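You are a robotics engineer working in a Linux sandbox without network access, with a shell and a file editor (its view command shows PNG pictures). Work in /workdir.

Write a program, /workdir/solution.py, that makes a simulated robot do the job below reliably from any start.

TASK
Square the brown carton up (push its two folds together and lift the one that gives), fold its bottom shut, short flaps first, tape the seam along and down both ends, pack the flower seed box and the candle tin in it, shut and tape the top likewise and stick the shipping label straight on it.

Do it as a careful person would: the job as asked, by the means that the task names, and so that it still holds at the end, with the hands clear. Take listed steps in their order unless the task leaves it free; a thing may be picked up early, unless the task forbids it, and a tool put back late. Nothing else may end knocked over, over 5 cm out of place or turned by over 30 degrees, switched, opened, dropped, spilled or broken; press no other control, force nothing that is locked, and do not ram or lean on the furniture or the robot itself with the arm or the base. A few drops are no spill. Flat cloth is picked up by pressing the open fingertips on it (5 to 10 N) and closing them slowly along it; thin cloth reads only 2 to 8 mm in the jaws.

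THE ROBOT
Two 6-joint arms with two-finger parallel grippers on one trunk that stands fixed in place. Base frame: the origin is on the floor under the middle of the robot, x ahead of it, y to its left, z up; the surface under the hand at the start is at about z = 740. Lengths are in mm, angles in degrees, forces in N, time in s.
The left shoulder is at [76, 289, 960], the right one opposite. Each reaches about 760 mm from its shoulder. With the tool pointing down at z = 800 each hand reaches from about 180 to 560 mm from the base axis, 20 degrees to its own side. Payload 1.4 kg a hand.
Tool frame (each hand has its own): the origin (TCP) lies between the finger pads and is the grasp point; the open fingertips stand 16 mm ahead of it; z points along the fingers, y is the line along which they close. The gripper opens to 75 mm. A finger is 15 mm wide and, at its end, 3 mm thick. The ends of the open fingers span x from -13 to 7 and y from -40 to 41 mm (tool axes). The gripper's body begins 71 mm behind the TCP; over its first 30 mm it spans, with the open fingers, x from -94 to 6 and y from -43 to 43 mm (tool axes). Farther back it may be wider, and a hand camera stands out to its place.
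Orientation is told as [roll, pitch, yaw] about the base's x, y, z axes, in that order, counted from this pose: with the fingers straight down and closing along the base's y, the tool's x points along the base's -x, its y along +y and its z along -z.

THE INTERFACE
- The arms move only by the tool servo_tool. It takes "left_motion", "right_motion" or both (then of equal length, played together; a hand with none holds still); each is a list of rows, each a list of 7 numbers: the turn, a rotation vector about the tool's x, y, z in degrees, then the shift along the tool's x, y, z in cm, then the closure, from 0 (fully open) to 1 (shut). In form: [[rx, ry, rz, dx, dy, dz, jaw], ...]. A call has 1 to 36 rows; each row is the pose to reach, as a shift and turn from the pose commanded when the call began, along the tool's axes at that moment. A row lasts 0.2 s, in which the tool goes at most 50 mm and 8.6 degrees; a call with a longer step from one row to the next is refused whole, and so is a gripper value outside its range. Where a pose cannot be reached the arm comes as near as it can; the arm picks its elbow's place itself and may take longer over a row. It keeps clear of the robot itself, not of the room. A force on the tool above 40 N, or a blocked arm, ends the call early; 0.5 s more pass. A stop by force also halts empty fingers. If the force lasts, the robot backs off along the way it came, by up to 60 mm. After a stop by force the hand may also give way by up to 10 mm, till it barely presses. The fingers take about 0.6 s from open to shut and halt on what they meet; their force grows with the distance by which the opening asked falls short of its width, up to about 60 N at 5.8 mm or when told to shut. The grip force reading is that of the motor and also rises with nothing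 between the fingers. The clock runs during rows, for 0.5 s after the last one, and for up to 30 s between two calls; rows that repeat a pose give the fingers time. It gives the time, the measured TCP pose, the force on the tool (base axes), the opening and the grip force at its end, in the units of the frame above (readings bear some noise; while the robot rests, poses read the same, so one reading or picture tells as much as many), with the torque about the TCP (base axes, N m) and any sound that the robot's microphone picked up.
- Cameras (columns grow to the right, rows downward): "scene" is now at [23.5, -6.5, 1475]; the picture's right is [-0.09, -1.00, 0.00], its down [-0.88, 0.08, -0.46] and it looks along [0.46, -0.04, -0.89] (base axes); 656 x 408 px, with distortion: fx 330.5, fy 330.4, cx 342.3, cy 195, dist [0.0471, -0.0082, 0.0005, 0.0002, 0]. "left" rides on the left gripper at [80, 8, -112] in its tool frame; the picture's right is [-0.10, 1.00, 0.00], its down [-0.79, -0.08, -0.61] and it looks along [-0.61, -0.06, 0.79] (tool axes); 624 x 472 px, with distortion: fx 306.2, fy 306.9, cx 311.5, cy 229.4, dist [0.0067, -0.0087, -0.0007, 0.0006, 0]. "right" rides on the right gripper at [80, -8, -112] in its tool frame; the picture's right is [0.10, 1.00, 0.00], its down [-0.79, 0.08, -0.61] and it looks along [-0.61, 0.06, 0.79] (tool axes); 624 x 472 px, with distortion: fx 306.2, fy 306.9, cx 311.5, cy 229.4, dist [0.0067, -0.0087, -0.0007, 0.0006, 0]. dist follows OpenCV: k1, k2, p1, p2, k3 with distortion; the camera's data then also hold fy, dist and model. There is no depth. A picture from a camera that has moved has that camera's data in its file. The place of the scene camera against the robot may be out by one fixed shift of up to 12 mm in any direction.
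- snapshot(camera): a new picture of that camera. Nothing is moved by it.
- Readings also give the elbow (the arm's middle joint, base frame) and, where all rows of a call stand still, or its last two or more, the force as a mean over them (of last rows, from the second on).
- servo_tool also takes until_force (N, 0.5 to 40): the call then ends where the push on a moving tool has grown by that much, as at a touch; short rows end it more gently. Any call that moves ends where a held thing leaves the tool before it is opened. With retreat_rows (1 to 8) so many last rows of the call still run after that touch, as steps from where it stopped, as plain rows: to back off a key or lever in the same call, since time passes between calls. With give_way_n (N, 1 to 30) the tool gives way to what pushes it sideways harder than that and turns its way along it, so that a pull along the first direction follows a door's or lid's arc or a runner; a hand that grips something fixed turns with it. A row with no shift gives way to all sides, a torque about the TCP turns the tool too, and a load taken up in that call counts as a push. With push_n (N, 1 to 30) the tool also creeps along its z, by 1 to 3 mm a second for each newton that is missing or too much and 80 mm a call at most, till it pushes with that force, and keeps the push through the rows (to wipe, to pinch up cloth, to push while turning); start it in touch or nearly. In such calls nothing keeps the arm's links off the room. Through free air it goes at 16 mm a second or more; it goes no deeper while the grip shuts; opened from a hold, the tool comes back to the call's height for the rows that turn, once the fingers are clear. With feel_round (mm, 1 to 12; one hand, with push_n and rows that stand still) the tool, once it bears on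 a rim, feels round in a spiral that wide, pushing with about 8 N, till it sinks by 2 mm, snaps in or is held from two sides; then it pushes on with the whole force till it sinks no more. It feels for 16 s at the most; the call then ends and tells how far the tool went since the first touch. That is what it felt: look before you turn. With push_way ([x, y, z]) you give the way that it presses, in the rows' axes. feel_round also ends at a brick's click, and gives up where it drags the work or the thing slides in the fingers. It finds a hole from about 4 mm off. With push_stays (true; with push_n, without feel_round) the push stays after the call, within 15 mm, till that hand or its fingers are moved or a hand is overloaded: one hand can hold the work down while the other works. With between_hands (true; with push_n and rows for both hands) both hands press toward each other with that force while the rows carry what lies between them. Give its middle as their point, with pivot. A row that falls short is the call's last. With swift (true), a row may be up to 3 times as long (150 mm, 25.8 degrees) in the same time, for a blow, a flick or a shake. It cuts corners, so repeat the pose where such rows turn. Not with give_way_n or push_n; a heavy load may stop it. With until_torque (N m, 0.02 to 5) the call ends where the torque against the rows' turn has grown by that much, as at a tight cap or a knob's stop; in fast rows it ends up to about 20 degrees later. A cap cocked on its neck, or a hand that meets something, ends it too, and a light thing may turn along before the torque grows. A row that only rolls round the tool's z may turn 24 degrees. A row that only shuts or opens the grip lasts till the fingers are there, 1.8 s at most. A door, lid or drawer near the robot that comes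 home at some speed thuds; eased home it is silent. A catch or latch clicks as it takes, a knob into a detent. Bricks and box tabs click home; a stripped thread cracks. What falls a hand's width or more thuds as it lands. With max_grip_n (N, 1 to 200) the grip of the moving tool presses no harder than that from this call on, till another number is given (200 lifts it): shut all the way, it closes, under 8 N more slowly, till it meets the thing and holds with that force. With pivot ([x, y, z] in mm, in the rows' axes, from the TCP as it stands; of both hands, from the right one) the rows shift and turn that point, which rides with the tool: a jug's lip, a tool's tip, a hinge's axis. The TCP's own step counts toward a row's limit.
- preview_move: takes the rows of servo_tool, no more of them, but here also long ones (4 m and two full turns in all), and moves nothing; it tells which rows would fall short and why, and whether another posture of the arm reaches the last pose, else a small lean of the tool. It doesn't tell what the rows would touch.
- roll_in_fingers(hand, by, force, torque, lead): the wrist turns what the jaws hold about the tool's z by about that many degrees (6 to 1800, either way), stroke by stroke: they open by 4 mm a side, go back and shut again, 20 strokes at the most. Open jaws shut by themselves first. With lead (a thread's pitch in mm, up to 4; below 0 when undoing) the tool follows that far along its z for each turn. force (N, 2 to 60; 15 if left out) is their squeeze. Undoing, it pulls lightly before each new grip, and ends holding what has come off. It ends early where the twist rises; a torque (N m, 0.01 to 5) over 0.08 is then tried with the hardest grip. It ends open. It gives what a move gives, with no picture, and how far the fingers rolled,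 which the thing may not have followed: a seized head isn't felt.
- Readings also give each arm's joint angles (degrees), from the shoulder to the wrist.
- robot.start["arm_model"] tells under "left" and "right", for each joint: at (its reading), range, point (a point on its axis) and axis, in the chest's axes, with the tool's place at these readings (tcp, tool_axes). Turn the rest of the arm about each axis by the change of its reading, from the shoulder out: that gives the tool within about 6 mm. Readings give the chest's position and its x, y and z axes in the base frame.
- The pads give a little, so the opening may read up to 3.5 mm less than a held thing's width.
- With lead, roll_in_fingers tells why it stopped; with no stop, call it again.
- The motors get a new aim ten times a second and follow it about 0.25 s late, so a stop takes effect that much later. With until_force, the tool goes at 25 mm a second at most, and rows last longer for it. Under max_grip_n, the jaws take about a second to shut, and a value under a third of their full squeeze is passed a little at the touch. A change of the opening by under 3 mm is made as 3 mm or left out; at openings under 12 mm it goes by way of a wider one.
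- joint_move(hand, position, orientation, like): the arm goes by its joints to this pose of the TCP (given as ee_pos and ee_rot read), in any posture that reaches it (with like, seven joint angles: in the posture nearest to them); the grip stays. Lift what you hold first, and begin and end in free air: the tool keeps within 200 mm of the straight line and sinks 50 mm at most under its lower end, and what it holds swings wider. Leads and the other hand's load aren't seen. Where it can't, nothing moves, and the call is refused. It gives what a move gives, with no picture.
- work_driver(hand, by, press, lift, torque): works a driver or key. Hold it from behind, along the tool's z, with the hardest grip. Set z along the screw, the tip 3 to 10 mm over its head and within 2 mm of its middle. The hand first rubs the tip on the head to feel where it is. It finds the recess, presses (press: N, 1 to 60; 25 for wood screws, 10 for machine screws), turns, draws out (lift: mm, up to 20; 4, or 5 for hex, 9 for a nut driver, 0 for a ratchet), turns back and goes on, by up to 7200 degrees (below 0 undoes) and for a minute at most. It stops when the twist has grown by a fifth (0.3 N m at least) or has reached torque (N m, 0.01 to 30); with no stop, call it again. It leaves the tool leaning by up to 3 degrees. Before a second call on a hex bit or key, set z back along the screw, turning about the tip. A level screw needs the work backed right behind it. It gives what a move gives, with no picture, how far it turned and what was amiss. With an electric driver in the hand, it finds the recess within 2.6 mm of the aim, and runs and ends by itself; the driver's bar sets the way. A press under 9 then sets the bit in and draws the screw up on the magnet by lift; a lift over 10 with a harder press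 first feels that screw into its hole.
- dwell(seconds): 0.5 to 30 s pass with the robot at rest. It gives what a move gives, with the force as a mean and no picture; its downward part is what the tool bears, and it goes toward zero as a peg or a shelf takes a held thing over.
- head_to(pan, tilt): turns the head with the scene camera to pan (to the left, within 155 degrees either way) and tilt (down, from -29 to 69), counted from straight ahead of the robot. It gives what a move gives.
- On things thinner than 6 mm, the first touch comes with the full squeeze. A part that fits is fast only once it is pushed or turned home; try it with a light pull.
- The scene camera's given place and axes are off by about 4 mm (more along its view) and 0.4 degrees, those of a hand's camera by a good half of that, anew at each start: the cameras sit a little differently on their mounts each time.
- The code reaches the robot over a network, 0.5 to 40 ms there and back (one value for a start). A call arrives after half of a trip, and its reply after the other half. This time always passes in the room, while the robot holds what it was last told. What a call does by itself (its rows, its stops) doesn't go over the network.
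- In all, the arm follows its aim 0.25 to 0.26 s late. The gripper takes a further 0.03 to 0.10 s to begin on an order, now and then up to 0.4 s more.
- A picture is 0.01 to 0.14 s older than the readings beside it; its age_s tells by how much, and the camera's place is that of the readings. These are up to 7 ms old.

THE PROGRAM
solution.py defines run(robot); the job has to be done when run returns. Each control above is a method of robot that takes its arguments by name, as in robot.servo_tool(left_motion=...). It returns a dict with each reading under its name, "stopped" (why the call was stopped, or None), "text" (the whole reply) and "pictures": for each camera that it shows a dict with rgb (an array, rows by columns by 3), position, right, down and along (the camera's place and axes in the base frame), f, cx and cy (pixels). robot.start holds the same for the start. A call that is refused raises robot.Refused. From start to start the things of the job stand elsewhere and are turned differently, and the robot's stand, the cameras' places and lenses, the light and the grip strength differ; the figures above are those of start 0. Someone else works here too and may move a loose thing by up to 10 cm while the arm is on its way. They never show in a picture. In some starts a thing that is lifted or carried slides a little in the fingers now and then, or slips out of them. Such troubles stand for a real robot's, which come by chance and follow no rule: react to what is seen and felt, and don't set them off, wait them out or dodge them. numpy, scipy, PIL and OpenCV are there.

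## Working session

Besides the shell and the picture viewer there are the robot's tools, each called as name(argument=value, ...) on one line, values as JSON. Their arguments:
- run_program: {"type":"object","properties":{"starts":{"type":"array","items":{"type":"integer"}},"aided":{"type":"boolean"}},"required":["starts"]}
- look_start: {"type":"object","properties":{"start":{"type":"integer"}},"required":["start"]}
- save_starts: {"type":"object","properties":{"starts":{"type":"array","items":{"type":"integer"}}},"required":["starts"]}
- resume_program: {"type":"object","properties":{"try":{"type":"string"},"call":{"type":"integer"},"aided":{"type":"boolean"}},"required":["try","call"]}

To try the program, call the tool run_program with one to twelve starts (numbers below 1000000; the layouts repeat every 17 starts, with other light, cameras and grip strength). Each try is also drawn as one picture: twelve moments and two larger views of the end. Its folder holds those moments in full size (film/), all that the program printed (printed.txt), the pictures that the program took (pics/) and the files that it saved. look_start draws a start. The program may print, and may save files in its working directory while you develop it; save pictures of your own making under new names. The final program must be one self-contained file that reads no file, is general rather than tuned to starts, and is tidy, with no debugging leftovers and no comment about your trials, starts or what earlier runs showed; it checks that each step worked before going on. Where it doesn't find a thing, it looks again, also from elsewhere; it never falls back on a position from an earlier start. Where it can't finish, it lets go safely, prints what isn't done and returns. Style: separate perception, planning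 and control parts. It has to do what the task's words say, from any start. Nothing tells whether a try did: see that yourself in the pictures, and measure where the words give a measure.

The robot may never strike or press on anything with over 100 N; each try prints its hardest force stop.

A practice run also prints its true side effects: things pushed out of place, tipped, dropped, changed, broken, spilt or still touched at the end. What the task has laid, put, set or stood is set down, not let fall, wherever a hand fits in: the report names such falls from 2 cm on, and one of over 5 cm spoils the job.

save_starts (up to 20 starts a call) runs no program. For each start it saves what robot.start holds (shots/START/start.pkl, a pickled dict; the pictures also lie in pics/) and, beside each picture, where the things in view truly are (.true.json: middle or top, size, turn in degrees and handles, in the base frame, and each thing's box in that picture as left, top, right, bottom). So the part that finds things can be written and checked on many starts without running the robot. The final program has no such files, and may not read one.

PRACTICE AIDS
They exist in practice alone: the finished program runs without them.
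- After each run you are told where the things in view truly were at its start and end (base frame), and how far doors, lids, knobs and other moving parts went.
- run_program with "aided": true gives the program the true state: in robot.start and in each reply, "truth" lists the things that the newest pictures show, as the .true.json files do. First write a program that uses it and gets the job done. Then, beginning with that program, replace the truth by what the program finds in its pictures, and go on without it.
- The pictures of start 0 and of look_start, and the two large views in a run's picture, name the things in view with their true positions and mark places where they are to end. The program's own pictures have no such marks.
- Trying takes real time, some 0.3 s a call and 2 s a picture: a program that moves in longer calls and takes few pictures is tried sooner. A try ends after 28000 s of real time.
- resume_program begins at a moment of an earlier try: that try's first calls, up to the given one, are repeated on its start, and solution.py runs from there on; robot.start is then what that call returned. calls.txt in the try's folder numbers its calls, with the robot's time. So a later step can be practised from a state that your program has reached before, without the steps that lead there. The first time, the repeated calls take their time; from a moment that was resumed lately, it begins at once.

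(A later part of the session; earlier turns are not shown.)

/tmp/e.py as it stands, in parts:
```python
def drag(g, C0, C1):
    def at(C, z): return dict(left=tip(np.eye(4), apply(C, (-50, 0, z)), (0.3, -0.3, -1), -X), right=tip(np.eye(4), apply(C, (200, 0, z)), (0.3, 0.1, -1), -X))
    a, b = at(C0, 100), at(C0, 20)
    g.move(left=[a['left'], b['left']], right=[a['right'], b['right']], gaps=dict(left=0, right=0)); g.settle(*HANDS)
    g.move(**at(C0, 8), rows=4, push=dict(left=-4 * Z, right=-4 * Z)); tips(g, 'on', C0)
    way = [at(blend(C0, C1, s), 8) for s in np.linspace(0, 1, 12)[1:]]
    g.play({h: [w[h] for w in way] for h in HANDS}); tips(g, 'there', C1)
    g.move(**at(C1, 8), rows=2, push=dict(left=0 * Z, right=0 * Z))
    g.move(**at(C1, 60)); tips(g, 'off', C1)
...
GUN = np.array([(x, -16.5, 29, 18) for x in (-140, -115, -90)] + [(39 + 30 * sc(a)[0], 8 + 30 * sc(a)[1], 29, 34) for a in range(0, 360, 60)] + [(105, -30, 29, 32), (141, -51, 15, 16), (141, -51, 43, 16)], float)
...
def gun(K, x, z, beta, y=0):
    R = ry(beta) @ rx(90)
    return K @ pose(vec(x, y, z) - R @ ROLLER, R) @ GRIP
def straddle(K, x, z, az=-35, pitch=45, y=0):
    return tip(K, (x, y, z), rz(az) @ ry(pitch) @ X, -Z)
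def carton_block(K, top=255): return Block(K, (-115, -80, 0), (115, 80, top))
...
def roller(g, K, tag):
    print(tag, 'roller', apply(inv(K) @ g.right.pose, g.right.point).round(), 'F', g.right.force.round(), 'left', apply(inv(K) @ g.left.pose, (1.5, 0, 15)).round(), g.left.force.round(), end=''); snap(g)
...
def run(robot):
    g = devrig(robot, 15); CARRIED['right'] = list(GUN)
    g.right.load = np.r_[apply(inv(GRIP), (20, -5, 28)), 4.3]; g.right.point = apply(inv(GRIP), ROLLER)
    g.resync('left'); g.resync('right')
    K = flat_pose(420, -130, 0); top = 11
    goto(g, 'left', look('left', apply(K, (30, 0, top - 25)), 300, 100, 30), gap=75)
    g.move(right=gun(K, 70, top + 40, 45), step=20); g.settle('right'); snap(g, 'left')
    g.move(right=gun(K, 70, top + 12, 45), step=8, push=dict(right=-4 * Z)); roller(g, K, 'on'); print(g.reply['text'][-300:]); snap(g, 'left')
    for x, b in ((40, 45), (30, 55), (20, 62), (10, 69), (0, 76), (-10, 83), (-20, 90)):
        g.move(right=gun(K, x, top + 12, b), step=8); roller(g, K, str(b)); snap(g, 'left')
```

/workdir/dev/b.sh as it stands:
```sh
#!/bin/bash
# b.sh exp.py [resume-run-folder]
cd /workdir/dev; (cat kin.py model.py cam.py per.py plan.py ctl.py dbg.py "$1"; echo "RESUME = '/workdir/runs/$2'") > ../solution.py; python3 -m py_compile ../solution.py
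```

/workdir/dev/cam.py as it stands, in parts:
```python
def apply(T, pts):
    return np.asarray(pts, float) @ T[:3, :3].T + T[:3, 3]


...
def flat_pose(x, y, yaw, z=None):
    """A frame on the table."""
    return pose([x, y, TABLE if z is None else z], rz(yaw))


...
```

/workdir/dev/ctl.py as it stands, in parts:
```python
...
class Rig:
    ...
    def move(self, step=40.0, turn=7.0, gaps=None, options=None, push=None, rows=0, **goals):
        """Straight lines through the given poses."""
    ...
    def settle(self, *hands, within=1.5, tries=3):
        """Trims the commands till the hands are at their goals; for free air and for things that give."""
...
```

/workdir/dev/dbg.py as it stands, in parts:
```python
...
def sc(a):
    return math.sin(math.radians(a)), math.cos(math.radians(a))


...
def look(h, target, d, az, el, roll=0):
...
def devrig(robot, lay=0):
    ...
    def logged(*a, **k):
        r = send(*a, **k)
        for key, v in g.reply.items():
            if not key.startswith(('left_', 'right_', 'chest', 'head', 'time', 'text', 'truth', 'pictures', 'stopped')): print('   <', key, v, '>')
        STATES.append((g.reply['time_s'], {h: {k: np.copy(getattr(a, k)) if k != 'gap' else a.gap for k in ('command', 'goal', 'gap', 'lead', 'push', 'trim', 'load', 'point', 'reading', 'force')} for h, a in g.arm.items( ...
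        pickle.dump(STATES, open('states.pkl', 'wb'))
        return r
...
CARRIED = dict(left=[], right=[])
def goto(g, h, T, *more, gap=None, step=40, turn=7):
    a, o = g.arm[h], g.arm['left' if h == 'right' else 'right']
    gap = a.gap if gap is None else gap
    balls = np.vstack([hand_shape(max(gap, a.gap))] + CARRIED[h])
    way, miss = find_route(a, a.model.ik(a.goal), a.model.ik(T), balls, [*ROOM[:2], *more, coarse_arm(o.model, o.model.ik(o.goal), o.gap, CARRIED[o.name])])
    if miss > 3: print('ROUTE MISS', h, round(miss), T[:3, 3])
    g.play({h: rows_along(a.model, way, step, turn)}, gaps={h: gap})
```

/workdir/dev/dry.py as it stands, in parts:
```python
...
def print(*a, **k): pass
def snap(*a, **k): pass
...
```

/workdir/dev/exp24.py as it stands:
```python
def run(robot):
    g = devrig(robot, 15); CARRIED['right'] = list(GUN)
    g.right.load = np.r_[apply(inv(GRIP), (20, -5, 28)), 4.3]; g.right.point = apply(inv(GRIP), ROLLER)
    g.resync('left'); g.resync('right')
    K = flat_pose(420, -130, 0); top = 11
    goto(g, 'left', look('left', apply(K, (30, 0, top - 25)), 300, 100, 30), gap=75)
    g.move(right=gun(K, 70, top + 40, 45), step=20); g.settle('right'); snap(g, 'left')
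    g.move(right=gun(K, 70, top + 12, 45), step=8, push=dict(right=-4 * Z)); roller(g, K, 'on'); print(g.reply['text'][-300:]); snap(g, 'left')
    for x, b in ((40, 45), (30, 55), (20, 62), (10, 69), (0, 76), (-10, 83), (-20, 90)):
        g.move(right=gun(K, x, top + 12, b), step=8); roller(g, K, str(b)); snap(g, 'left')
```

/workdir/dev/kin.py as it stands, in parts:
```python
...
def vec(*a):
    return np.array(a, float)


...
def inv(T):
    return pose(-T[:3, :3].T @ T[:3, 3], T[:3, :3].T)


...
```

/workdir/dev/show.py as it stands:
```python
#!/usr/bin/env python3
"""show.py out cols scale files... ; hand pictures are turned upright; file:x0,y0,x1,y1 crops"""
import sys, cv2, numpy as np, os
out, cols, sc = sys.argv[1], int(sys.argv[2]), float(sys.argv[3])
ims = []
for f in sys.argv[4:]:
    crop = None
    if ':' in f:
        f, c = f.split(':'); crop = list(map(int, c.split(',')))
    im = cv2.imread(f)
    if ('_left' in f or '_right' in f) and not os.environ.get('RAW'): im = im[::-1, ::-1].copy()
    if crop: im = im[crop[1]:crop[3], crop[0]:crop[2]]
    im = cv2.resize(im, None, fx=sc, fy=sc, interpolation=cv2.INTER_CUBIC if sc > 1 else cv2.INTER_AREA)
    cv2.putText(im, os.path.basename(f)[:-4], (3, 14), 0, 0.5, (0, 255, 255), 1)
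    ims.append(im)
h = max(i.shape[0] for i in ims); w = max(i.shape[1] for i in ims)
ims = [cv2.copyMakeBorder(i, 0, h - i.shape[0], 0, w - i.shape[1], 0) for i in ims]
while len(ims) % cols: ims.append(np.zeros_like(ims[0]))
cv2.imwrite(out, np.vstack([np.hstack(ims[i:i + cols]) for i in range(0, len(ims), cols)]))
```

resume_program(try="runs/023_start15", call=20, aided=true)

```text
start 15: the program ran to its end; ended at 41 s after 45 calls; force stops 0; side effects: wo gun is still touched; picture: runs/048_start15/film.png
truly, at the start (base frame, mm): brown carton middle [369.0, -47.0, 742.0], turned -66.0 degrees; flower seed box middle [374.0, 279.0, 760.0], turned -20.0 degrees; brown carton inside top [329.0, -65.0, 818.0], turned -66.0 degrees; candle tin middle [447.0, 159.0, 761.0], turned -176.0 degrees; shipping label middle [537.0, 191.0, 815.0], turned -100.0 degrees; brown carton left bottom flap middle [277.0, -50.0, 748.0], turned to 0.0 degrees (shut 90.0, open 0.0); brown carton front bottom flap middle [288.0, -84.0, 742.0], turned to 0.0 degrees (shut 90.0, open 0.0); brown carton left wall middle [355.0, -15.0, 748.0], turned to 2.0 degrees (shut 90.0, open 0.0); brown carton left top flap middle [432.0, 20.0, 748.0], turned to 0.0 degrees (shut 90.0, open 0.0); brown carton back bottom flap middle [350.0, -220.0, 751.0], turned to 0.0 degrees (shut 90.0, open 0.0); brown carton front top flap middle [450.0, -10.0, 742.0], turned to 0.0 degrees (shut 90.0, open 0.0); brown carton back wall middle [431.0, -183.0, 751.0], turned to 178.0 degrees (shut 90.0, open 0.0); brown carton back top flap middle [512.0, -147.0, 751.0], turned to 0.0 degrees (shut 90.0, open 0.0); spare tape roll middle [385.0, 405.0, 764.0], turned -90.0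 degrees; label feeder middle [563.0, 186.0, 777.0], turned -100.0 degrees; spare printer roll middle [605.0, 375.0, 780.0], turned -90.0 degrees
truly, at the end (base frame, mm): brown carton middle [369.0, -47.0, 742.0], turned -66.0 degrees; flower seed box middle [374.0, 279.0, 760.0], turned -20.0 degrees; brown carton inside top [329.0, -65.0, 818.0], turned -66.0 degrees; candle tin middle [447.0, 159.0, 761.0], turned -176.0 degrees; shipping label middle [537.0, 191.0, 815.0], turned -100.0 degrees; brown carton left top flap middle [432.0, 20.0, 748.0], turned to 0.0 degrees (shut 90.0, open 0.0); brown carton front top flap middle [450.0, -10.0, 742.0], turned to 0.0 degrees (shut 90.0, open 0.0); green tape gun middle [446.0, -124.0, 907.0], turned -81.0 degrees; brown carton left wall middle [355.0, -15.0, 748.0], turned to 2.0 degrees (shut 90.0, open 0.0); brown carton left bottom flap middle [277.0, -50.0, 748.0], turned to 0.0 degrees (shut 90.0, open 0.0); brown carton front bottom flap middle [288.0, -84.0, 742.0], turned to 0.0 degrees (shut 90.0, open 0.0); brown carton back top flap middle [512.0, -147.0, 751.0], turned to 0.5 degrees (shut 90.0, open 0.0); brown carton back wall middle [431.0, -183.0, 751.0], turned to 178.0 degrees (shut 90.0, open 0.0); label feeder middle [563.0, 186.0, 777.0], turned -100.0 degrees; brown carton back bottom flap middle [350.0, -220.0, 751.0], turned to 0.0 degrees (shut 90.0, open 0.0); leaflet middle [709.0, -204.0, 873.0], turned -88.0 degrees
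truly, parts that move: brown carton left bottom flap turns from 90 (shut) to 0 (open) degrees: 0 at the start, 0 to 0 on the way, 0 at the end; brown carton front bottom flap turns from 90 (shut) to 0 (open) degrees: 0 at the start, 0 to 0 on the way, 0 at the end; brown carton left wall turns from 90 (shut) to 0 (open) degrees: 2 at the start, 2 to 2 on the way, 2 at the end; brown carton left top flap turns from 90 (shut) to 0 (open) degrees: 0 at the start, 0 to 0 on the way, 0 at the end; brown carton back bottom flap turns from 90 (shut) to 0 (open) degrees: 0 at the start, 0 to 0 on the way, 0 at the end; brown carton front top flap turns from 90 (shut) to 0 (open) degrees: 0 at the start, 0 to 0 on the way, 0 at the end; brown carton back wall turns from 90 (shut) to 0 (open) degrees: 178 at the start, 178 to 178 on the way, 178 at the end; brown carton back top flap turns from 90 (shut) to 0 (open) degrees: 0 at the start, 0 to 0.5 on the way, 0.5 at the end
   < left joints allow a turn about the tool's z of [80.0, -160.0] >
   < right joints allow a turn about the tool's z of [20.0, -220.0] >
   < right joints allow a turn about the tool's z of [20.0, -220.0] >
   < right joints allow a turn about the tool's z of [20.0, -220.0] >
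   < right joints allow a turn about the tool's z of [20.0, -220.0] >
   < right joints allow a turn about the tool's z of [20.0, -220.0] >
on roller [66. -4. 17.] F [ 0.  0. -0.] left [  5. 139.  44.] [-1.  0. -1.]  [] Lw=2 carton [369, -47, 742] y-66 t0;
e: 55.0
right_joint angles: [5.2, 10.4, 0.0, 146.3, -23.7, 42.0, 93.9]
right_elbow: [128.0, -294.1, 1219.9]
right joints allow a turn about the tool's z of: [20.0, -220.0]
chest position: [-0.1, 0.2, 959.9]
chest axes: [[1.0, 0.0, 0.0], [0.0, 1.0, 0.0], [0.0, 0.0, 1.0]]
head pan, tilt: [-24.9, 55.0]
   < right joints allow a turn about the tool's z of [20.0, -220.0] >
45 roller [38. -4. 18.] F [ 1. -1. -1.] left [  5. 139.  44.] [-0.  0.  0.]  [] Lw=2 carton [369, -47, 742] y-66 t0;
   < right joints allow a turn about the tool's z of [20.0, -220.0] >
55 roller [25. -5. 18.] F [-0.  0. -2.] left [  5. 139.  44.] [-0. -1. -1.]  [] Lw=2 carton [369, -47, 742] y-66 t0;
   < right joints allow a turn about the tool's z of [20.0, -220.0] >
62 roller [16. -5. 18.] F [-1.  1. -2.] left [  5. 139.  44.] [-0. -0. -2.]  [] Lw=2 carton [369, -47, 742] y-66 t0;
   < right joints allow a turn about the tool's z of [20.0, -220.0] >
69 roller [ 5. -5. 17.] F [-1. -1. -2.] left [  5. 139.  44.] [-1.  0. -0.]  [] Lw=2 carton [369, -47, 742] y-66 t0;
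   < right joints allow a turn about the tool's z of [20.0, -220.0] >
76 roller [-4. -6. 18.] F [-1.  0. -1.] left [  5. 139.  44.] [-1. -0. -0.]  [] Lw=2 carton [369, -47, 742] y-66 t0;
   < right joints allow a turn about the tool's z of [20.0, -220.0] >
83 roller [-11.  -6.  18.] F [-2. -0. -2.] left [  5. 139.  44.] [ 0. -1. -1.]  [] Lw=2 carton [369, -47, 742] y-66 t0;
   < right joints allow a turn about the tool's z of [20.0, -220.0] >
90 roller [-17.  -6.  18.] F [-0.  0. -2.] left [  5. 139.  44.] [-0. -0. -0.]  [] Lw=2 carton [369, -47, 742] y-66 t0;
```

```bash
cd /workdir/dev; sed -i "s/key.startswith(('left_', 'right_',/key.startswith(('left', 'right',/" dbg.py; cd /workdir/runs/048_start15/pics; python3 ../../../dev/show.py /tmp/a.png 3 2.4 $(ls *left.png | tail -9 | sed 's/$/:215,95,395,225/')
```

```text
(no output)
```

View /tmp/a.png

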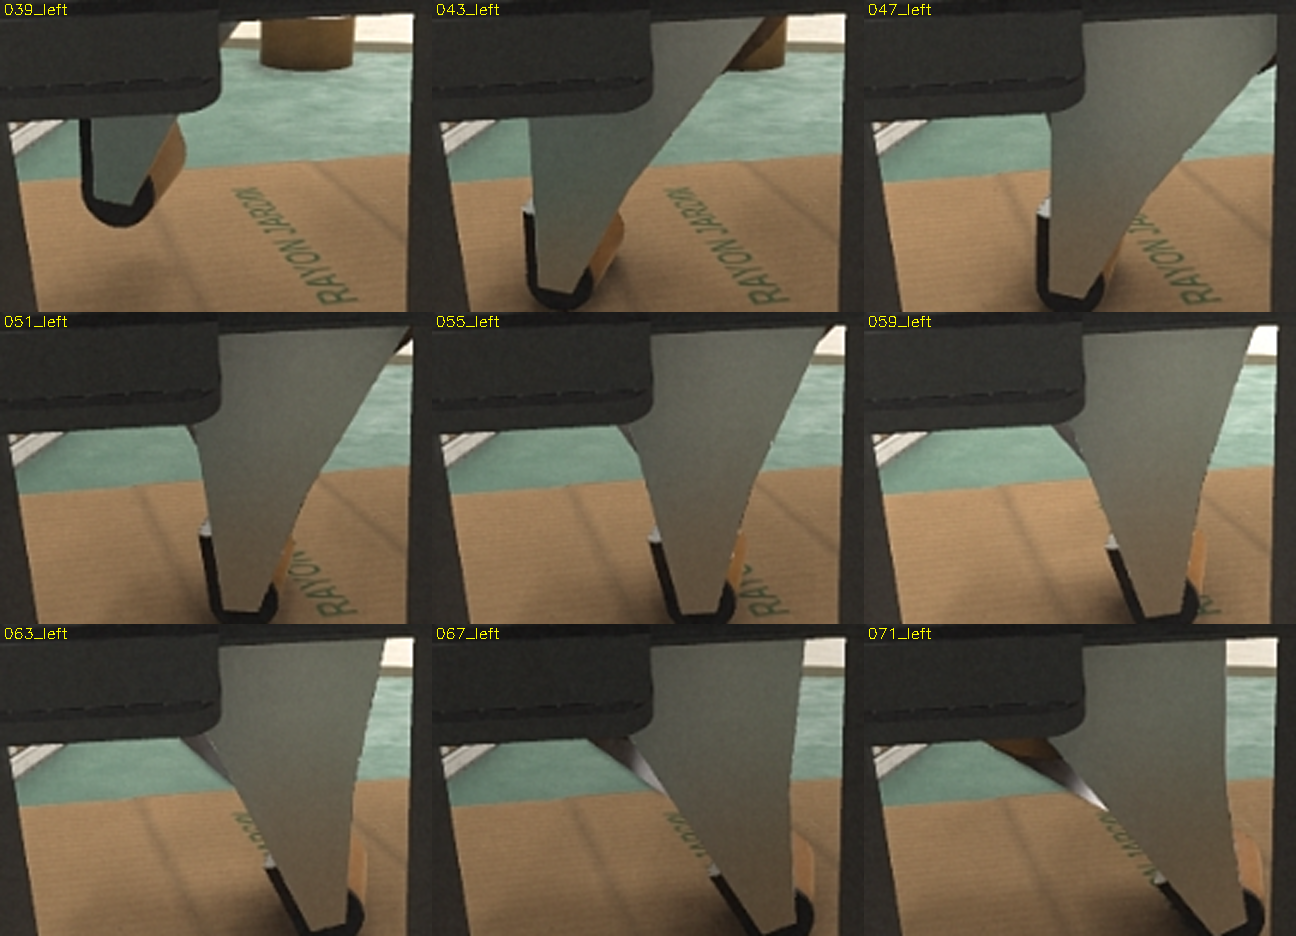

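```bash
cd /workdir/dev; sed -i 's/right=-4 \* Z/right=-10 * Z/; s/top = 11/top = 6/; s/(30, 0, top - 25)/(30, 0, top - 10)/; s/ print(g.reply\[.text.\]\[-300:\]);//' exp24.py; cat lib1.py exp24.py > /tmp/e.py; ./b.sh /tmp/e.py 023_start15
```

```text
(no output)
```

resume_program(try="runs/023_start15", call=20, aided=true)

```text
start 15: the program ran to its end; ended at 41 s after 45 calls; force stops 0; side effects: wo gun is still touched; picture: runs/049_start15/film.png
truly, at the start (base frame, mm): brown carton middle [369.0, -47.0, 742.0], turned -66.0 degrees; flower seed box middle [374.0, 279.0, 760.0], turned -20.0 degrees; brown carton inside top [329.0, -65.0, 818.0], turned -66.0 degrees; candle tin middle [447.0, 159.0, 761.0], turned -176.0 degrees; shipping label middle [537.0, 191.0, 815.0], turned -100.0 degrees; brown carton left bottom flap middle [277.0, -50.0, 748.0], turned to 0.0 degrees (shut 90.0, open 0.0); brown carton front bottom flap middle [288.0, -84.0, 742.0], turned to 0.0 degrees (shut 90.0, open 0.0); brown carton left wall middle [355.0, -15.0, 748.0], turned to 2.0 degrees (shut 90.0, open 0.0); brown carton left top flap middle [432.0, 20.0, 748.0], turned to 0.0 degrees (shut 90.0, open 0.0); brown carton back bottom flap middle [350.0, -220.0, 751.0], turned to 0.0 degrees (shut 90.0, open 0.0); brown carton front top flap middle [450.0, -10.0, 742.0], turned to 0.0 degrees (shut 90.0, open 0.0); brown carton back wall middle [431.0, -183.0, 751.0], turned to 178.0 degrees (shut 90.0, open 0.0); brown carton back top flap middle [512.0, -147.0, 751.0], turned to 0.0 degrees (shut 90.0, open 0.0); spare tape roll middle [385.0, 405.0, 764.0], turned -90.0 degrees; label feeder middle [563.0, 186.0, 777.0],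 turned -100.0 degrees; spare printer roll middle [605.0, 375.0, 780.0], turned -90.0 degrees
truly, at the end (base frame, mm): brown carton middle [369.0, -47.0, 742.0], turned -66.0 degrees; flower seed box middle [374.0, 279.0, 760.0], turned -20.0 degrees; brown carton inside top [329.0, -65.0, 818.0], turned -66.0 degrees; candle tin middle [447.0, 159.0, 761.0], turned -176.0 degrees; shipping label middle [537.0, 191.0, 815.0], turned -100.0 degrees; brown carton left top flap middle [432.0, 20.0, 748.0], turned to 0.0 degrees (shut 90.0, open 0.0); brown carton front top flap middle [450.0, -10.0, 742.0], turned to 0.1 degrees (shut 90.0, open 0.0); green tape gun middle [458.0, -123.0, 910.0], turned -8.0 degrees; brown carton left wall middle [355.0, -15.0, 748.0], turned to 2.0 degrees (shut 90.0, open 0.0); brown carton left bottom flap middle [277.0, -50.0, 748.0], turned to -0.0 degrees (shut 90.0, open 0.0); brown carton front bottom flap middle [288.0, -84.0, 742.0], turned to 0.0 degrees (shut 90.0, open 0.0); brown carton back top flap middle [512.0, -147.0, 751.0], turned to 0.4 degrees (shut 90.0, open 0.0); brown carton back wall middle [431.0, -183.0, 751.0], turned to 178.0 degrees (shut 90.0, open 0.0); label feeder middle [563.0, 186.0, 777.0], turned -100.0 degrees; brown carton back bottom flap middle [350.0, -220.0, 751.0], turned to -0.0 degrees (shut 90.0, open 0.0); leaflet middle [709.0, -204.0, 873.0], turned -88.0 degrees
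truly, parts that move: brown carton left bottom flap turns from 90 (shut) to 0 (open) degrees: 0 at the start, 0 to 0 on the way, -0 at the end; brown carton front bottom flap turns from 90 (shut) to 0 (open) degrees: 0 at the start, 0 to 0 on the way, 0 at the end; brown carton left wall turns from 90 (shut) to 0 (open) degrees: 2 at the start, 2 to 2 on the way, 2 at the end; brown carton left top flap turns from 90 (shut) to 0 (open) degrees: 0 at the start, 0 to 0 on the way, 0 at the end; brown carton back bottom flap turns from 90 (shut) to 0 (open) degrees: 0 at the start, 0 to 0 on the way, -0 at the end; brown carton front top flap turns from 90 (shut) to 0 (open) degrees: 0 at the start, 0 to 0.1 on the way, 0.1 at the end; brown carton back wall turns from 90 (shut) to 0 (open) degrees: 178 at the start, 178 to 178 on the way, 178 at the end; brown carton back top flap turns from 90 (shut) to 0 (open) degrees: 0 at the start, 0 to 0.5 on the way, 0.4 at the end
on roller [64. -1. 13.] F [-0.  1.  6.] left [  5. 139.  53.] [-1. -0. -0.]  [] Lw=2 carton [369, -47, 743] y-66 t1;
45 roller [40. -3. 15.] F [ 2. -1.  4.] left [  5. 139.  53.] [ 0. -2. -0.]  [] Lw=2 carton [369, -47, 742] y-66 t0;
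55 roller [30. -5. 15.] F [-0. -0.  4.] left [  5. 139.  53.] [ 0. -0.  0.]  [] Lw=2 carton [369, -47, 742] y-66 t0;
62 roller [24. -6. 15.] F [-1.  0.  4.] left [  5. 139.  53.] [ 0. -1. -1.]  [] Lw=2 carton [369, -47, 742] y-66 t0;
69 roller [17. -5. 16.] F [-1.  0.  3.] left [  5. 139.  53.] [-1.  0. -1.]  [] Lw=2 carton [369, -47, 742] y-66 t0;
76 roller [10. -6. 16.] F [0. 1. 4.] left [  5. 139.  53.] [-0.  0.  0.]  [] Lw=2 carton [369, -47, 742] y-66 t0;
83 roller [ 8. -6. 16.] F [-1.  0.  5.] left [  5. 139.  53.] [ 0. -0. -1.]  [] Lw=2 carton [369, -47, 742] y-66 t0;
90 roller [ 5. -5. 16.] F [ 2. -0.  3.] left [  5. 139.  53.] [ 0. -0. -0.]  [] Lw=2 carton [369, -47, 742] y-66 t0;
```

```bash
cd /workdir/runs/049_start15/pics; python3 ../../../dev/show.py /tmp/a.png 3 2.4 $(ls *left.png | tail -9 | sed 's/$/:215,120,395,250/')
```

```text
(no output)
```

View /tmp/a.png

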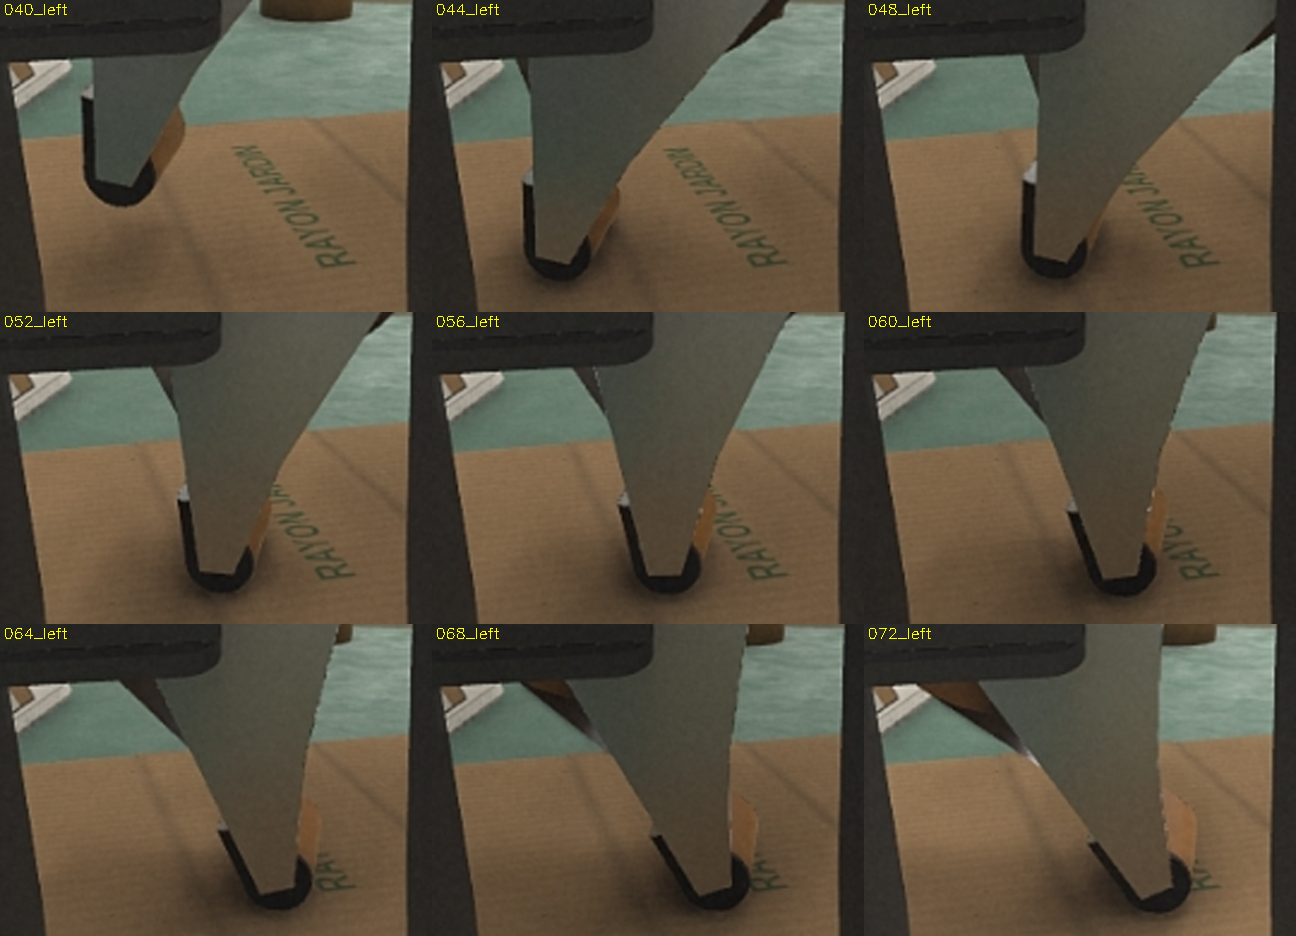

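```bash
cd /workdir/dev; grep -n . ../runs/046_start15/calls.txt | sed -n '252,270p' | cut -d: -f2 | tr '\n' ';'; cat > exp24.py <<'E'
def run(robot):
    g = devrig(robot, 15); CARRIED['right'] = list(GUN)
    K = flat_pose(401.5, -124.5, -1); top = 179
    N = 8
    g.move(right=gun(K, 125, top - 50, 70), rows=4, push=dict(right=-N * X)); roller(g, K, 'on')
    g.move(right=gun(K, 125, top - 15, 70), step=6); roller(g, K, 'up')
    for a in (0, 30, 60, 90):
        s, c = sc(a); g.move(right=gun(K, 113 + 12 * c, top + 9 * s, 70 - a / 9), rows=2, push=dict(right=-N * vec(c * 0.6, 0, s)))
    roller(g, K, 'edge')
    g.move(right=gun(K, 50, top + 9, 56), step=8); roller(g, K, 'top'); snap(g, 'left')
    g.move(left=straddle(K, -30, top + 8), rows=4, push=dict(left=0 * Z))
    g.move(left=straddle(K, -50, top + 60), step=10)
    goto(g, 'left', look('left', apply(K, (-30, 0, top - 20)), 290, 115, 32), carton_block(K, top + 30)); snap(g, 'left')
    for x in (0, -50, -100):
        g.move(right=gun(K, x, top + 9, 52), step=8); roller(g, K, 'top'); snap(g, 'left')
E
cat lib1.py exp24.py > /tmp/e.py; ./b.sh /tmp/e.py 046_start15; python3 dry.py ../../tmp/e.py 'K = flat_pose(401.5, -124.5, -1); g.right.goal=gun(K,140,129,76); g.left.goal=straddle(K,-30,180); devrig = lambda *a: g; roller = lambda *a: show(a[2]); run(None)'
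```

```text
252 232.2 s preview_move;253 232.9 s servo_tool;254 233.0 s preview_move;255 233.7 s servo_tool;256 233.7 s preview_move;257 236.2 s servo_tool;258 236.2 s snapshot;259 236.3 s preview_move;260 237.8 s servo_tool;261 237.8 s preview_move;262 238.6 s servo_tool;263 238.6 s preview_move;264 239.4 s servo_tool;265 239.4 s snapshot;266 239.4 s snapshot;267 239.5 s preview_move;268 240.8 s servo_tool;269 240.9 s snapshot;270 240.9 s preview_move;on r 22 q[ 3. 24. 83. 48. 36. 96.] at[ 493. -120. 1062.]
up r 22 q[ 3. 24. 82. 49. 36. 96.] at[ 493. -120. 1068.]
edge r 22 q[ 3.  9. 94. 42. 37. 96.] at[ 448. -119. 1112.]
top r 21 q[  4.  -9. 115.  35.  38.  97.] at[ 372. -118. 1107.]
top l 24 q[55.  2. 83. 64. 91. -1.] at[ 268.   12. 1075.] r 19 q[  6. -25. 129.  32.  40.  99.] at[ 310. -117. 1101.]
top r 17 q[  8. -38. 135.  36.  41. 101.] at[ 260. -116. 1101.]
top r 13 q[ 12. -51. 139.  43.  44. 105.] at[ 210. -115. 1101.]
```

resume_program(try="runs/046_start15", call=266, aided=true)

```text
start 15: the program ran to its end; ended at 262 s after 38 calls; force stops 0; side effects: wo carton front bottom is still touched; wo gun is still touched; picture: runs/050_start15/film.png
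truly, at the start (base frame, mm): brown carton middle [369.0, -47.0, 742.0], turned -66.0 degrees; flower seed box middle [374.0, 279.0, 760.0], turned -20.0 degrees; brown carton inside top [329.0, -65.0, 818.0], turned -66.0 degrees; candle tin middle [447.0, 159.0, 761.0], turned -176.0 degrees; shipping label middle [537.0, 191.0, 815.0], turned -100.0 degrees; brown carton left bottom flap middle [277.0, -50.0, 748.0], turned to 0.0 degrees (shut 90.0, open 0.0); brown carton front bottom flap middle [288.0, -84.0, 742.0], turned to 0.0 degrees (shut 90.0, open 0.0); brown carton left wall middle [355.0, -15.0, 748.0], turned to 2.0 degrees (shut 90.0, open 0.0); brown carton left top flap middle [432.0, 20.0, 748.0], turned to 0.0 degrees (shut 90.0, open 0.0); brown carton back bottom flap middle [350.0, -220.0, 751.0], turned to 0.0 degrees (shut 90.0, open 0.0); brown carton front top flap middle [450.0, -10.0, 742.0], turned to 0.0 degrees (shut 90.0, open 0.0); brown carton back wall middle [431.0, -183.0, 751.0], turned to 178.0 degrees (shut 90.0, open 0.0); brown carton back top flap middle [512.0, -147.0, 751.0], turned to 0.0 degrees (shut 90.0, open 0.0); spare tape roll middle [385.0, 405.0, 764.0], turned -90.0 degrees; label feeder middle [563.0, 186.0, 777.0], turned -100.0 degrees; spare printer roll middle [605.0, 375.0, 780.0], turned -90.0 degrees
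truly, at the end (base frame, mm): brown carton middle [338.0, 104.0, 862.0], turned -178.0 degrees; flower seed box middle [374.0, 279.0, 760.0], turned -20.0 degrees; brown carton inside top [340.0, 29.0, 908.0], turned -178.0 degrees; candle tin middle [447.0, 159.0, 761.0], turned -176.0 degrees; shipping label middle [537.0, 191.0, 815.0], turned -100.0 degrees; brown carton right bottom flap middle [263.0, 25.0, 911.0], turned to 90.1 degrees (shut 90.0, open 0.0); brown carton back bottom flap middle [335.0, -10.0, 915.0], turned to 90.3 degrees (shut 90.0, open 0.0); brown carton front bottom flap middle [339.0, 67.0, 914.0], turned to 90.3 degrees (shut 90.0, open 0.0); green tape gun middle [245.0, -133.0, 1021.0], turned -14.0 degrees; brown carton right wall middle [225.0, 24.0, 864.0], turned to 87.4 degrees (shut 90.0, open 0.0); brown carton back wall middle [336.0, -49.0, 865.0], turned to 92.6 degrees (shut 90.0, open 0.0); brown carton left bottom flap middle [411.0, 32.0, 911.0], turned to 90.1 degrees (shut 90.0, open 0.0); brown carton left wall middle [449.0, 31.0, 864.0], turned to 87.4 degrees (shut 90.0, open 0.0); brown carton right top flap middle [225.0, 23.0, 779.0], turned to -0.1 degrees (shut 90.0, open 0.0); brown carton back top flap middle [336.0, -57.0, 777.0], turned to -9.9 degrees (shut 90.0, open 0.0); label feeder middle [563.0, 186.0, 777.0], turned -100.0 degrees
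truly, parts that move: brown carton left bottom flap turns from 90 (shut) to 0 (open) degrees: 0 at the start, 0 to 90.1 on the way, 90.1 at the end; brown carton front bottom flap turns from 90 (shut) to 0 (open) degrees: 0 at the start, 0 to 90.3 on the way, 90.3 at the end; brown carton left wall turns from 90 (shut) to 0 (open) degrees: 2 at the start, 2 to 87.6 on the way, 87.4 at the end; brown carton left top flap turns from 90 (shut) to 0 (open) degrees: 0 at the start, 0 to 0 on the way, 0 at the end; brown carton back bottom flap turns from 90 (shut) to 0 (open) degrees: 0 at the start, 0 to 90.3 on the way, 90.3 at the end; brown carton front top flap turns from 90 (shut) to 0 (open) degrees: 0 at the start, 0 to 18.9 on the way, 18.9 at the end; brown carton back wall turns from 90 (shut) to 0 (open) degrees: 178 at the start, 92.4 to 178 on the way, 92.6 at the end; brown carton back top flap turns from 90 (shut) to 0 (open) degrees: 0 at the start, -9.9 to 1.3 on the way, -9.9 at the end
   < heard rip >
   < stops so far 1, the hardest at 40 N >
on roller [125.   1. 124.] F [12.  0. -2.] left [-30.   0. 178.] [-5.  0. 17.]  [] BB=90 FB=90 LB=90 Lw=88 RB=90 carton [404, -50, 866] y179 t90;
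   < heard rip >
   < stops so far 1, the hardest at 40 N >
up roller [120.  -2. 159.] F [ 7. -0. -6.] left [-30.   0. 178.] [-4.  2. 16.]  [] BB=90 FB=90 LB=90 Lw=88 RB=90 carton [404, -50, 866] y179 t90;
   < heard rip >
   < stops so far 1, the hardest at 40 N >
   < stops so far 1, the hardest at 40 N >
   < stops so far 1, the hardest at 40 N >
   < heard rip >
   < stops so far 1, the hardest at 40 N >
edge roller [123. -28. 154.] F [ 6.  0. -1.] left [-30.   0. 178.] [-4.  1. 16.]  [] BB=90 FB=90 LB=90 Lw=88 RB=90 carton [404, -50, 866] y179 t90;
SHORT right hand would fall short: row 9, 10 (row 9: the arm would meet the other arm; short by 4.0 mm and 0.0 degrees; no clear posture reaches the last pose from here)
   < the left forearm leant on something, up to 4 N  >
   < stops so far 1, the hardest at 40 N >
top roller [ 85. -27. 185.] F [ 6. -2.  3.] left [-30.   0. 178.] [-2.  1. 14.]  [] BB=90 FB=90 LB=90 Lw=87 RB=90 carton [404, -50, 866] y179 t90;
SHORT left hand would fall short: row 1, 2, 3, 4 (row 1: the arm would meet the other arm; short by 31.0 mm and 5.0 degrees; another posture of the arm reaches the last pose)
   < stops so far 1, the hardest at 40 N >
SHORT left hand would fall short: row 1, 2, 3, 4, 5, 6 (row 1: the arm would meet the other arm; short by 17.0 mm and 1.0 degrees; no clear posture reaches the last pose from here; it does with the tool tur
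   < stops so far 1, the hardest at 40 N >
   < heard rip, snap >
   < stops so far 1, the hardest at 40 N >
   < stops so far 1, the hardest at 40 N >
top roller [-44. -26. 128.] F [ 0. -1. -3.] left [-107.  147.  172.] [-7. -2. 31.]  [] BB=90 BT=-10 FB=90 LB=90 Lw=87 RB=90 carton [338, 104, 862] y-178 t89;
   < stops so far 1, the hardest at 40 N >
top roller [-92. -26. 130.] F [ 2. -1. -4.] left [-107.  147.  172.] [-7. -2. 30.]  [] BB=90 BT=-10 FB=90 LB=90 Lw=87 RB=90 carton [338, 104, 862] y-178 t89;
   < stops so far 1, the hardest at 40 N >
top roller [-139.  -25.  132.] F [ 0. -0. -4.] left [-107.  147.  172.] [-7. -1. 31.]  [] BB=90 BT=-10 FB=90 LB=90 Lw=87 RB=90 carton [338, 104, 862] y-178 t89;
```

```bash
cd /workdir/runs/050_start15/pics; python3 ../../../dev/show.py /tmp/a.png 3 1 $(ls *left.png | tail -5 | sed 's/$/:100,50,530,350/') $(ls *scene.png | tail -1 | sed 's/$/:100,20,530,320/')
```

```text
(no output)
```

View /tmp/a.png

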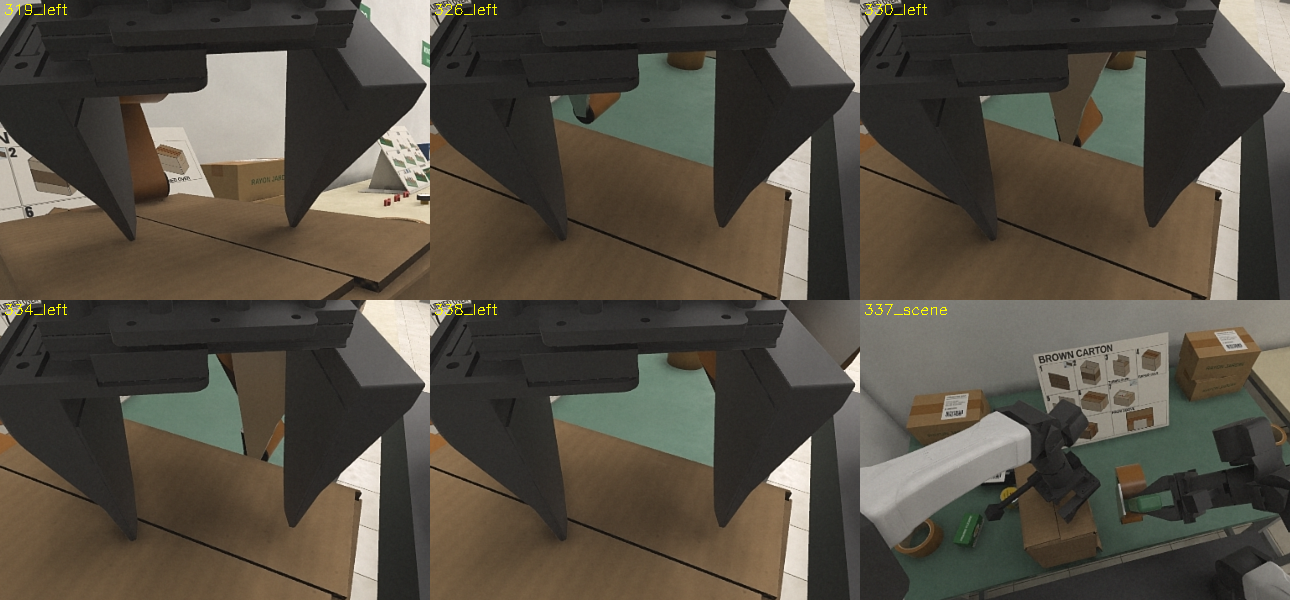

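```bash
cd /workdir/dev; sed -i "s/'pictures', 'stopped')): print('   <', key, v, '>')/'pictures', 'stop')): print('<', key, v, end='> ')/" dbg.py; cat > exp24.py <<'E'
def run(robot):
    g = devrig(robot, 15); CARRIED['right'] = list(GUN)
    K = flat_pose(401.5, -124.5, -1); top = 179
    def go(x, z, b, F, tag=''):
        g.move(right=gun(K, x, z, b), step=6, rows=3, push=dict(right=vec(*F))); print(x, z, b, apply(inv(K) @ g.right.pose, g.right.point).round(), (g.right.force + 4.3 * Z).round())
    go(127, top - 50, 70, (-3, 0, 0))
    go(127, top - 30, 70, (-3, 0, 1))
    go(127, top - 10, 70, (-3, 0, 1))
    go(125, top + 3, 70, (-2, 0, 1))
    go(118, top + 10, 68, (-2, 0, 0))
    go(105, top + 9, 66, (-1, 0, -3))
    go(85, top + 9, 66, (-1, 0, -4))
    go(65, top + 9, 66, (-1, 0, -4)); snap(g, 'left')
    g.move(left=straddle(K, -30, top + 8), rows=4, push=dict(left=0 * Z))
    g.move(left=straddle(K, -50, top + 60), step=10)
    goto(g, 'left', look('left', apply(K, (-30, 0, top - 20)), 290, 115, 32), carton_block(K, top + 30)); snap(g, 'left')
    for x, b in ((40, 62), (20, 58), (0, 55), (-50, 52), (-100, 52)):
        go(x, top + 9, b, (-1, 0, -4)); snap(g, 'left')
E
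cat lib1.py exp24.py > /tmp/e.py; ./b.sh /tmp/e.py 046_start15
```

```text
(no output)
```

resume_program(try="runs/046_start15", call=266, aided=true)

```text
start 15: the program ran to its end; ended at 268 s after 39 calls; force stops 0; side effects: wo gun is still touched; picture: runs/051_start15/film.png
truly, at the start (base frame, mm): brown carton middle [369.0, -47.0, 742.0], turned -66.0 degrees; flower seed box middle [374.0, 279.0, 760.0], turned -20.0 degrees; brown carton inside top [329.0, -65.0, 818.0], turned -66.0 degrees; candle tin middle [447.0, 159.0, 761.0], turned -176.0 degrees; shipping label middle [537.0, 191.0, 815.0], turned -100.0 degrees; brown carton left bottom flap middle [277.0, -50.0, 748.0], turned to 0.0 degrees (shut 90.0, open 0.0); brown carton front bottom flap middle [288.0, -84.0, 742.0], turned to 0.0 degrees (shut 90.0, open 0.0); brown carton left wall middle [355.0, -15.0, 748.0], turned to 2.0 degrees (shut 90.0, open 0.0); brown carton left top flap middle [432.0, 20.0, 748.0], turned to 0.0 degrees (shut 90.0, open 0.0); brown carton back bottom flap middle [350.0, -220.0, 751.0], turned to 0.0 degrees (shut 90.0, open 0.0); brown carton front top flap middle [450.0, -10.0, 742.0], turned to 0.0 degrees (shut 90.0, open 0.0); brown carton back wall middle [431.0, -183.0, 751.0], turned to 178.0 degrees (shut 90.0, open 0.0); brown carton back top flap middle [512.0, -147.0, 751.0], turned to 0.0 degrees (shut 90.0, open 0.0); spare tape roll middle [385.0, 405.0, 764.0], turned -90.0 degrees; label feeder middle [563.0, 186.0, 777.0], turned -100.0 degrees; spare printer roll middle [605.0, 375.0, 780.0], turned -90.0 degrees
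truly, at the end (base frame, mm): brown carton middle [406.0, -48.0, 866.0], turned 179.0 degrees; flower seed box middle [374.0, 279.0, 760.0], turned -20.0 degrees; brown carton inside top [405.0, -125.0, 911.0], turned 179.0 degrees; candle tin middle [447.0, 159.0, 761.0], turned -176.0 degrees; shipping label middle [537.0, 191.0, 815.0], turned -100.0 degrees; green tape gun middle [248.0, -121.0, 1073.0], turned -1.0 degrees; brown carton right bottom flap middle [328.0, -125.0, 913.0], turned to 90.0 degrees (shut 90.0, open 0.0); brown carton front bottom flap middle [405.0, -86.0, 917.0], turned to 90.3 degrees (shut 90.0, open 0.0); brown carton right wall middle [289.0, -123.0, 866.0], turned to 87.5 degrees (shut 90.0, open 0.0); brown carton back bottom flap middle [397.0, -163.0, 917.0], turned to 90.3 degrees (shut 90.0, open 0.0); brown carton left bottom flap middle [475.0, -125.0, 913.0], turned to 90.0 degrees (shut 90.0, open 0.0); brown carton front top flap middle [406.0, -49.0, 778.0], turned to 1.0 degrees (shut 90.0, open 0.0); brown carton right top flap middle [290.0, -122.0, 782.0], turned to -0.0 degrees (shut 90.0, open 0.0); label feeder middle [563.0, 186.0, 777.0], turned -100.0 degrees
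truly, parts that move: brown carton left bottom flap turns from 90 (shut) to 0 (open) degrees: 0 at the start, 0 to 90 on the way, 90 at the end; brown carton front bottom flap turns from 90 (shut) to 0 (open) degrees: 0 at the start, 0 to 90.3 on the way, 90.3 at the end; brown carton left wall turns from 90 (shut) to 0 (open) degrees: 2 at the start, 2 to 87.5 on the way, 87.5 at the end; brown carton left top flap turns from 90 (shut) to 0 (open) degrees: 0 at the start, 0 to 0 on the way, 0 at the end; brown carton back bottom flap turns from 90 (shut) to 0 (open) degrees: 0 at the start, 0 to 90.3 on the way, 90.3 at the end; brown carton front top flap turns from 90 (shut) to 0 (open) degrees: 0 at the start, 0 to 1.1 on the way, 1 at the end; brown carton back wall turns from 90 (shut) to 0 (open) degrees: 178 at the start, 92.5 to 178 on the way, 92.5 at the end; brown carton back top flap turns from 90 (shut) to 0 (open) degrees: 0 at the start, 0 to 0 on the way, 0 at the end
127 129 70 [137.   1. 129.] [ 6. -0.  1.]
127 149 70 [133.   1. 152.] [ 3.  0. -0.]
127 169 70 [132.   0. 174.] [ 1.  0. -0.]
125 182 70 [116.   5. 187.] [-1.  1.  1.]
118 189 68 [100.   6. 188.] [ 2. -1.  3.]
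< heard rip> 105 188 66 [ 95.   4. 187.] [2. 0. 5.]
< heard rip> 85 188 66 [ 80.   3. 187.] [ 1. -1.  7.]
< heard rip> 65 188 66 [ 62.   1. 187.] [2. 0. 5.]
< heard rip> 40 188 62 [ 33.   3. 188.] [ 2. -1.  6.]
< heard rip> 20 188 58 [ 14.   3. 188.] [1. 0. 4.]
< heard rip> 0 188 55 [ -4.   2. 188.] [1. 0. 5.]
< heard rip, rip> -50 188 52 [-48.  -2. 189.] [ 1. -1.  6.]
< heard rip> -100 188 52 [-100.   -1.  188.] [ 1. -0.  4.]
```

```bash
cd /workdir/runs/051_start15/pics; python3 ../../../dev/show.py /tmp/a.png 3 1 $(ls *left.png | tail -6 | sed 's/$/:100,50,530,350/')
```

```text
(no output)
```

View /tmp/a.png

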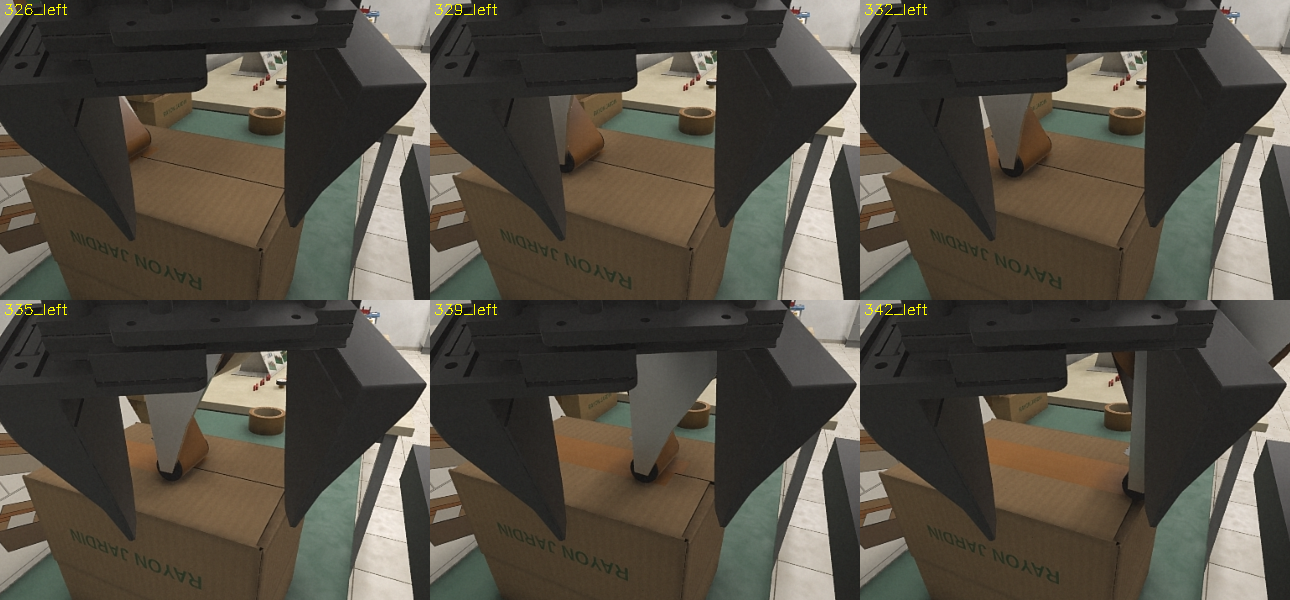

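```bash
cd /workdir/dev; tail -1 ../runs/051_start15/calls.txt; cat > exp24.py <<'E'
def run(robot):
    g = devrig(robot, 15); CARRIED['right'] = list(GUN)
    K = flat_pose(401.5, -124.5, -1); top = 179
    def go(x, z, b, F, tag=''):
        g.move(right=gun(K, x, z, b), step=6, rows=3, push=dict(right=vec(*F))); print(x, z, b, apply(inv(K) @ g.right.pose, g.right.point).round(), (g.right.force + 4.3 * Z).round(), end=''); snap(g)
    goto(g, 'left', straddle(K, 40, top + 30, az=-60, pitch=40), carton_block(K, top + 5)); g.settle('left')
    g.move(left=straddle(K, 40, top + 1, az=-60, pitch=40), step=8, push=dict(left=-12 * Z))
    go(-113, top + 9, 46, (0, 0, -4))
    go(-124, top + 4, 45, (1, 0, -2))
    go(-124, top - 10, 45, (3, 0, -1))
    go(-124, top - 25, 45, (5, 0, -1))
    go(-124, top - 40, 45, (5, 0, -1))
    go(-124, top - 55, 45, (5, 0, -1))
    go(-126, top - 55, 55, (4, 0, 0))
    go(-130, top - 55, 65, (4, 0, 0))
    go(-136, top - 55, 75, (4, 0, 0))
    go(-160, top - 40, 75, (0, 0, 0))
    go(-160, top + 40, 65, (0, 0, 0))
E
cat lib1.py exp24.py > /tmp/e.py; ./b.sh /tmp/e.py 051_start15; python3 dry.py ../../tmp/e.py 'K = flat_pose(401.5, -124.5, -1); g.right.goal=gun(K,-100,189,52); devrig = lambda *a: g; snap = lambda *a: show(); run(None)'
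```

```text
305 267.9 s snapshot
 l 21 q[18. 13. 95. 67. 86. 18.] at[348. 178. 959.] r 10 q[ 18. -64. 145.  41.  50. 108.] at[ 179. -115. 1091.]
 r 8 q[ 22. -69. 147.  42.  54. 110.] at[ 166. -114. 1084.]
 r 8 q[ 22. -69. 148.  41.  54. 110.] at[ 166. -114. 1079.]
 r 8 q[ 22. -71. 152.  40.  54. 110.] at[ 166. -114. 1065.]
 r 8 q[ 22. -73. 155.  38.  54. 110.] at[ 166. -114. 1050.]
 r 8 q[ 22. -75. 159.  37.  54. 110.] at[ 166. -114. 1035.]
 r 8 q[ 20. -73. 160.  35.  52. 110.] at[ 170. -114. 1028.]
 r 11 q[ 13. -56. 151.  38.  44. 107.] at[ 198. -115. 1044.]
 r 13 q[  9. -41. 142.  43.  40. 105.] at[ 227. -115. 1055.]
 r 12 q[  9. -36. 135.  54.  39. 106.] at[ 225. -115. 1074.]
 r 9 q[ 13. -45. 122.  63.  43. 109.] at[ 191. -115. 1148.]
```

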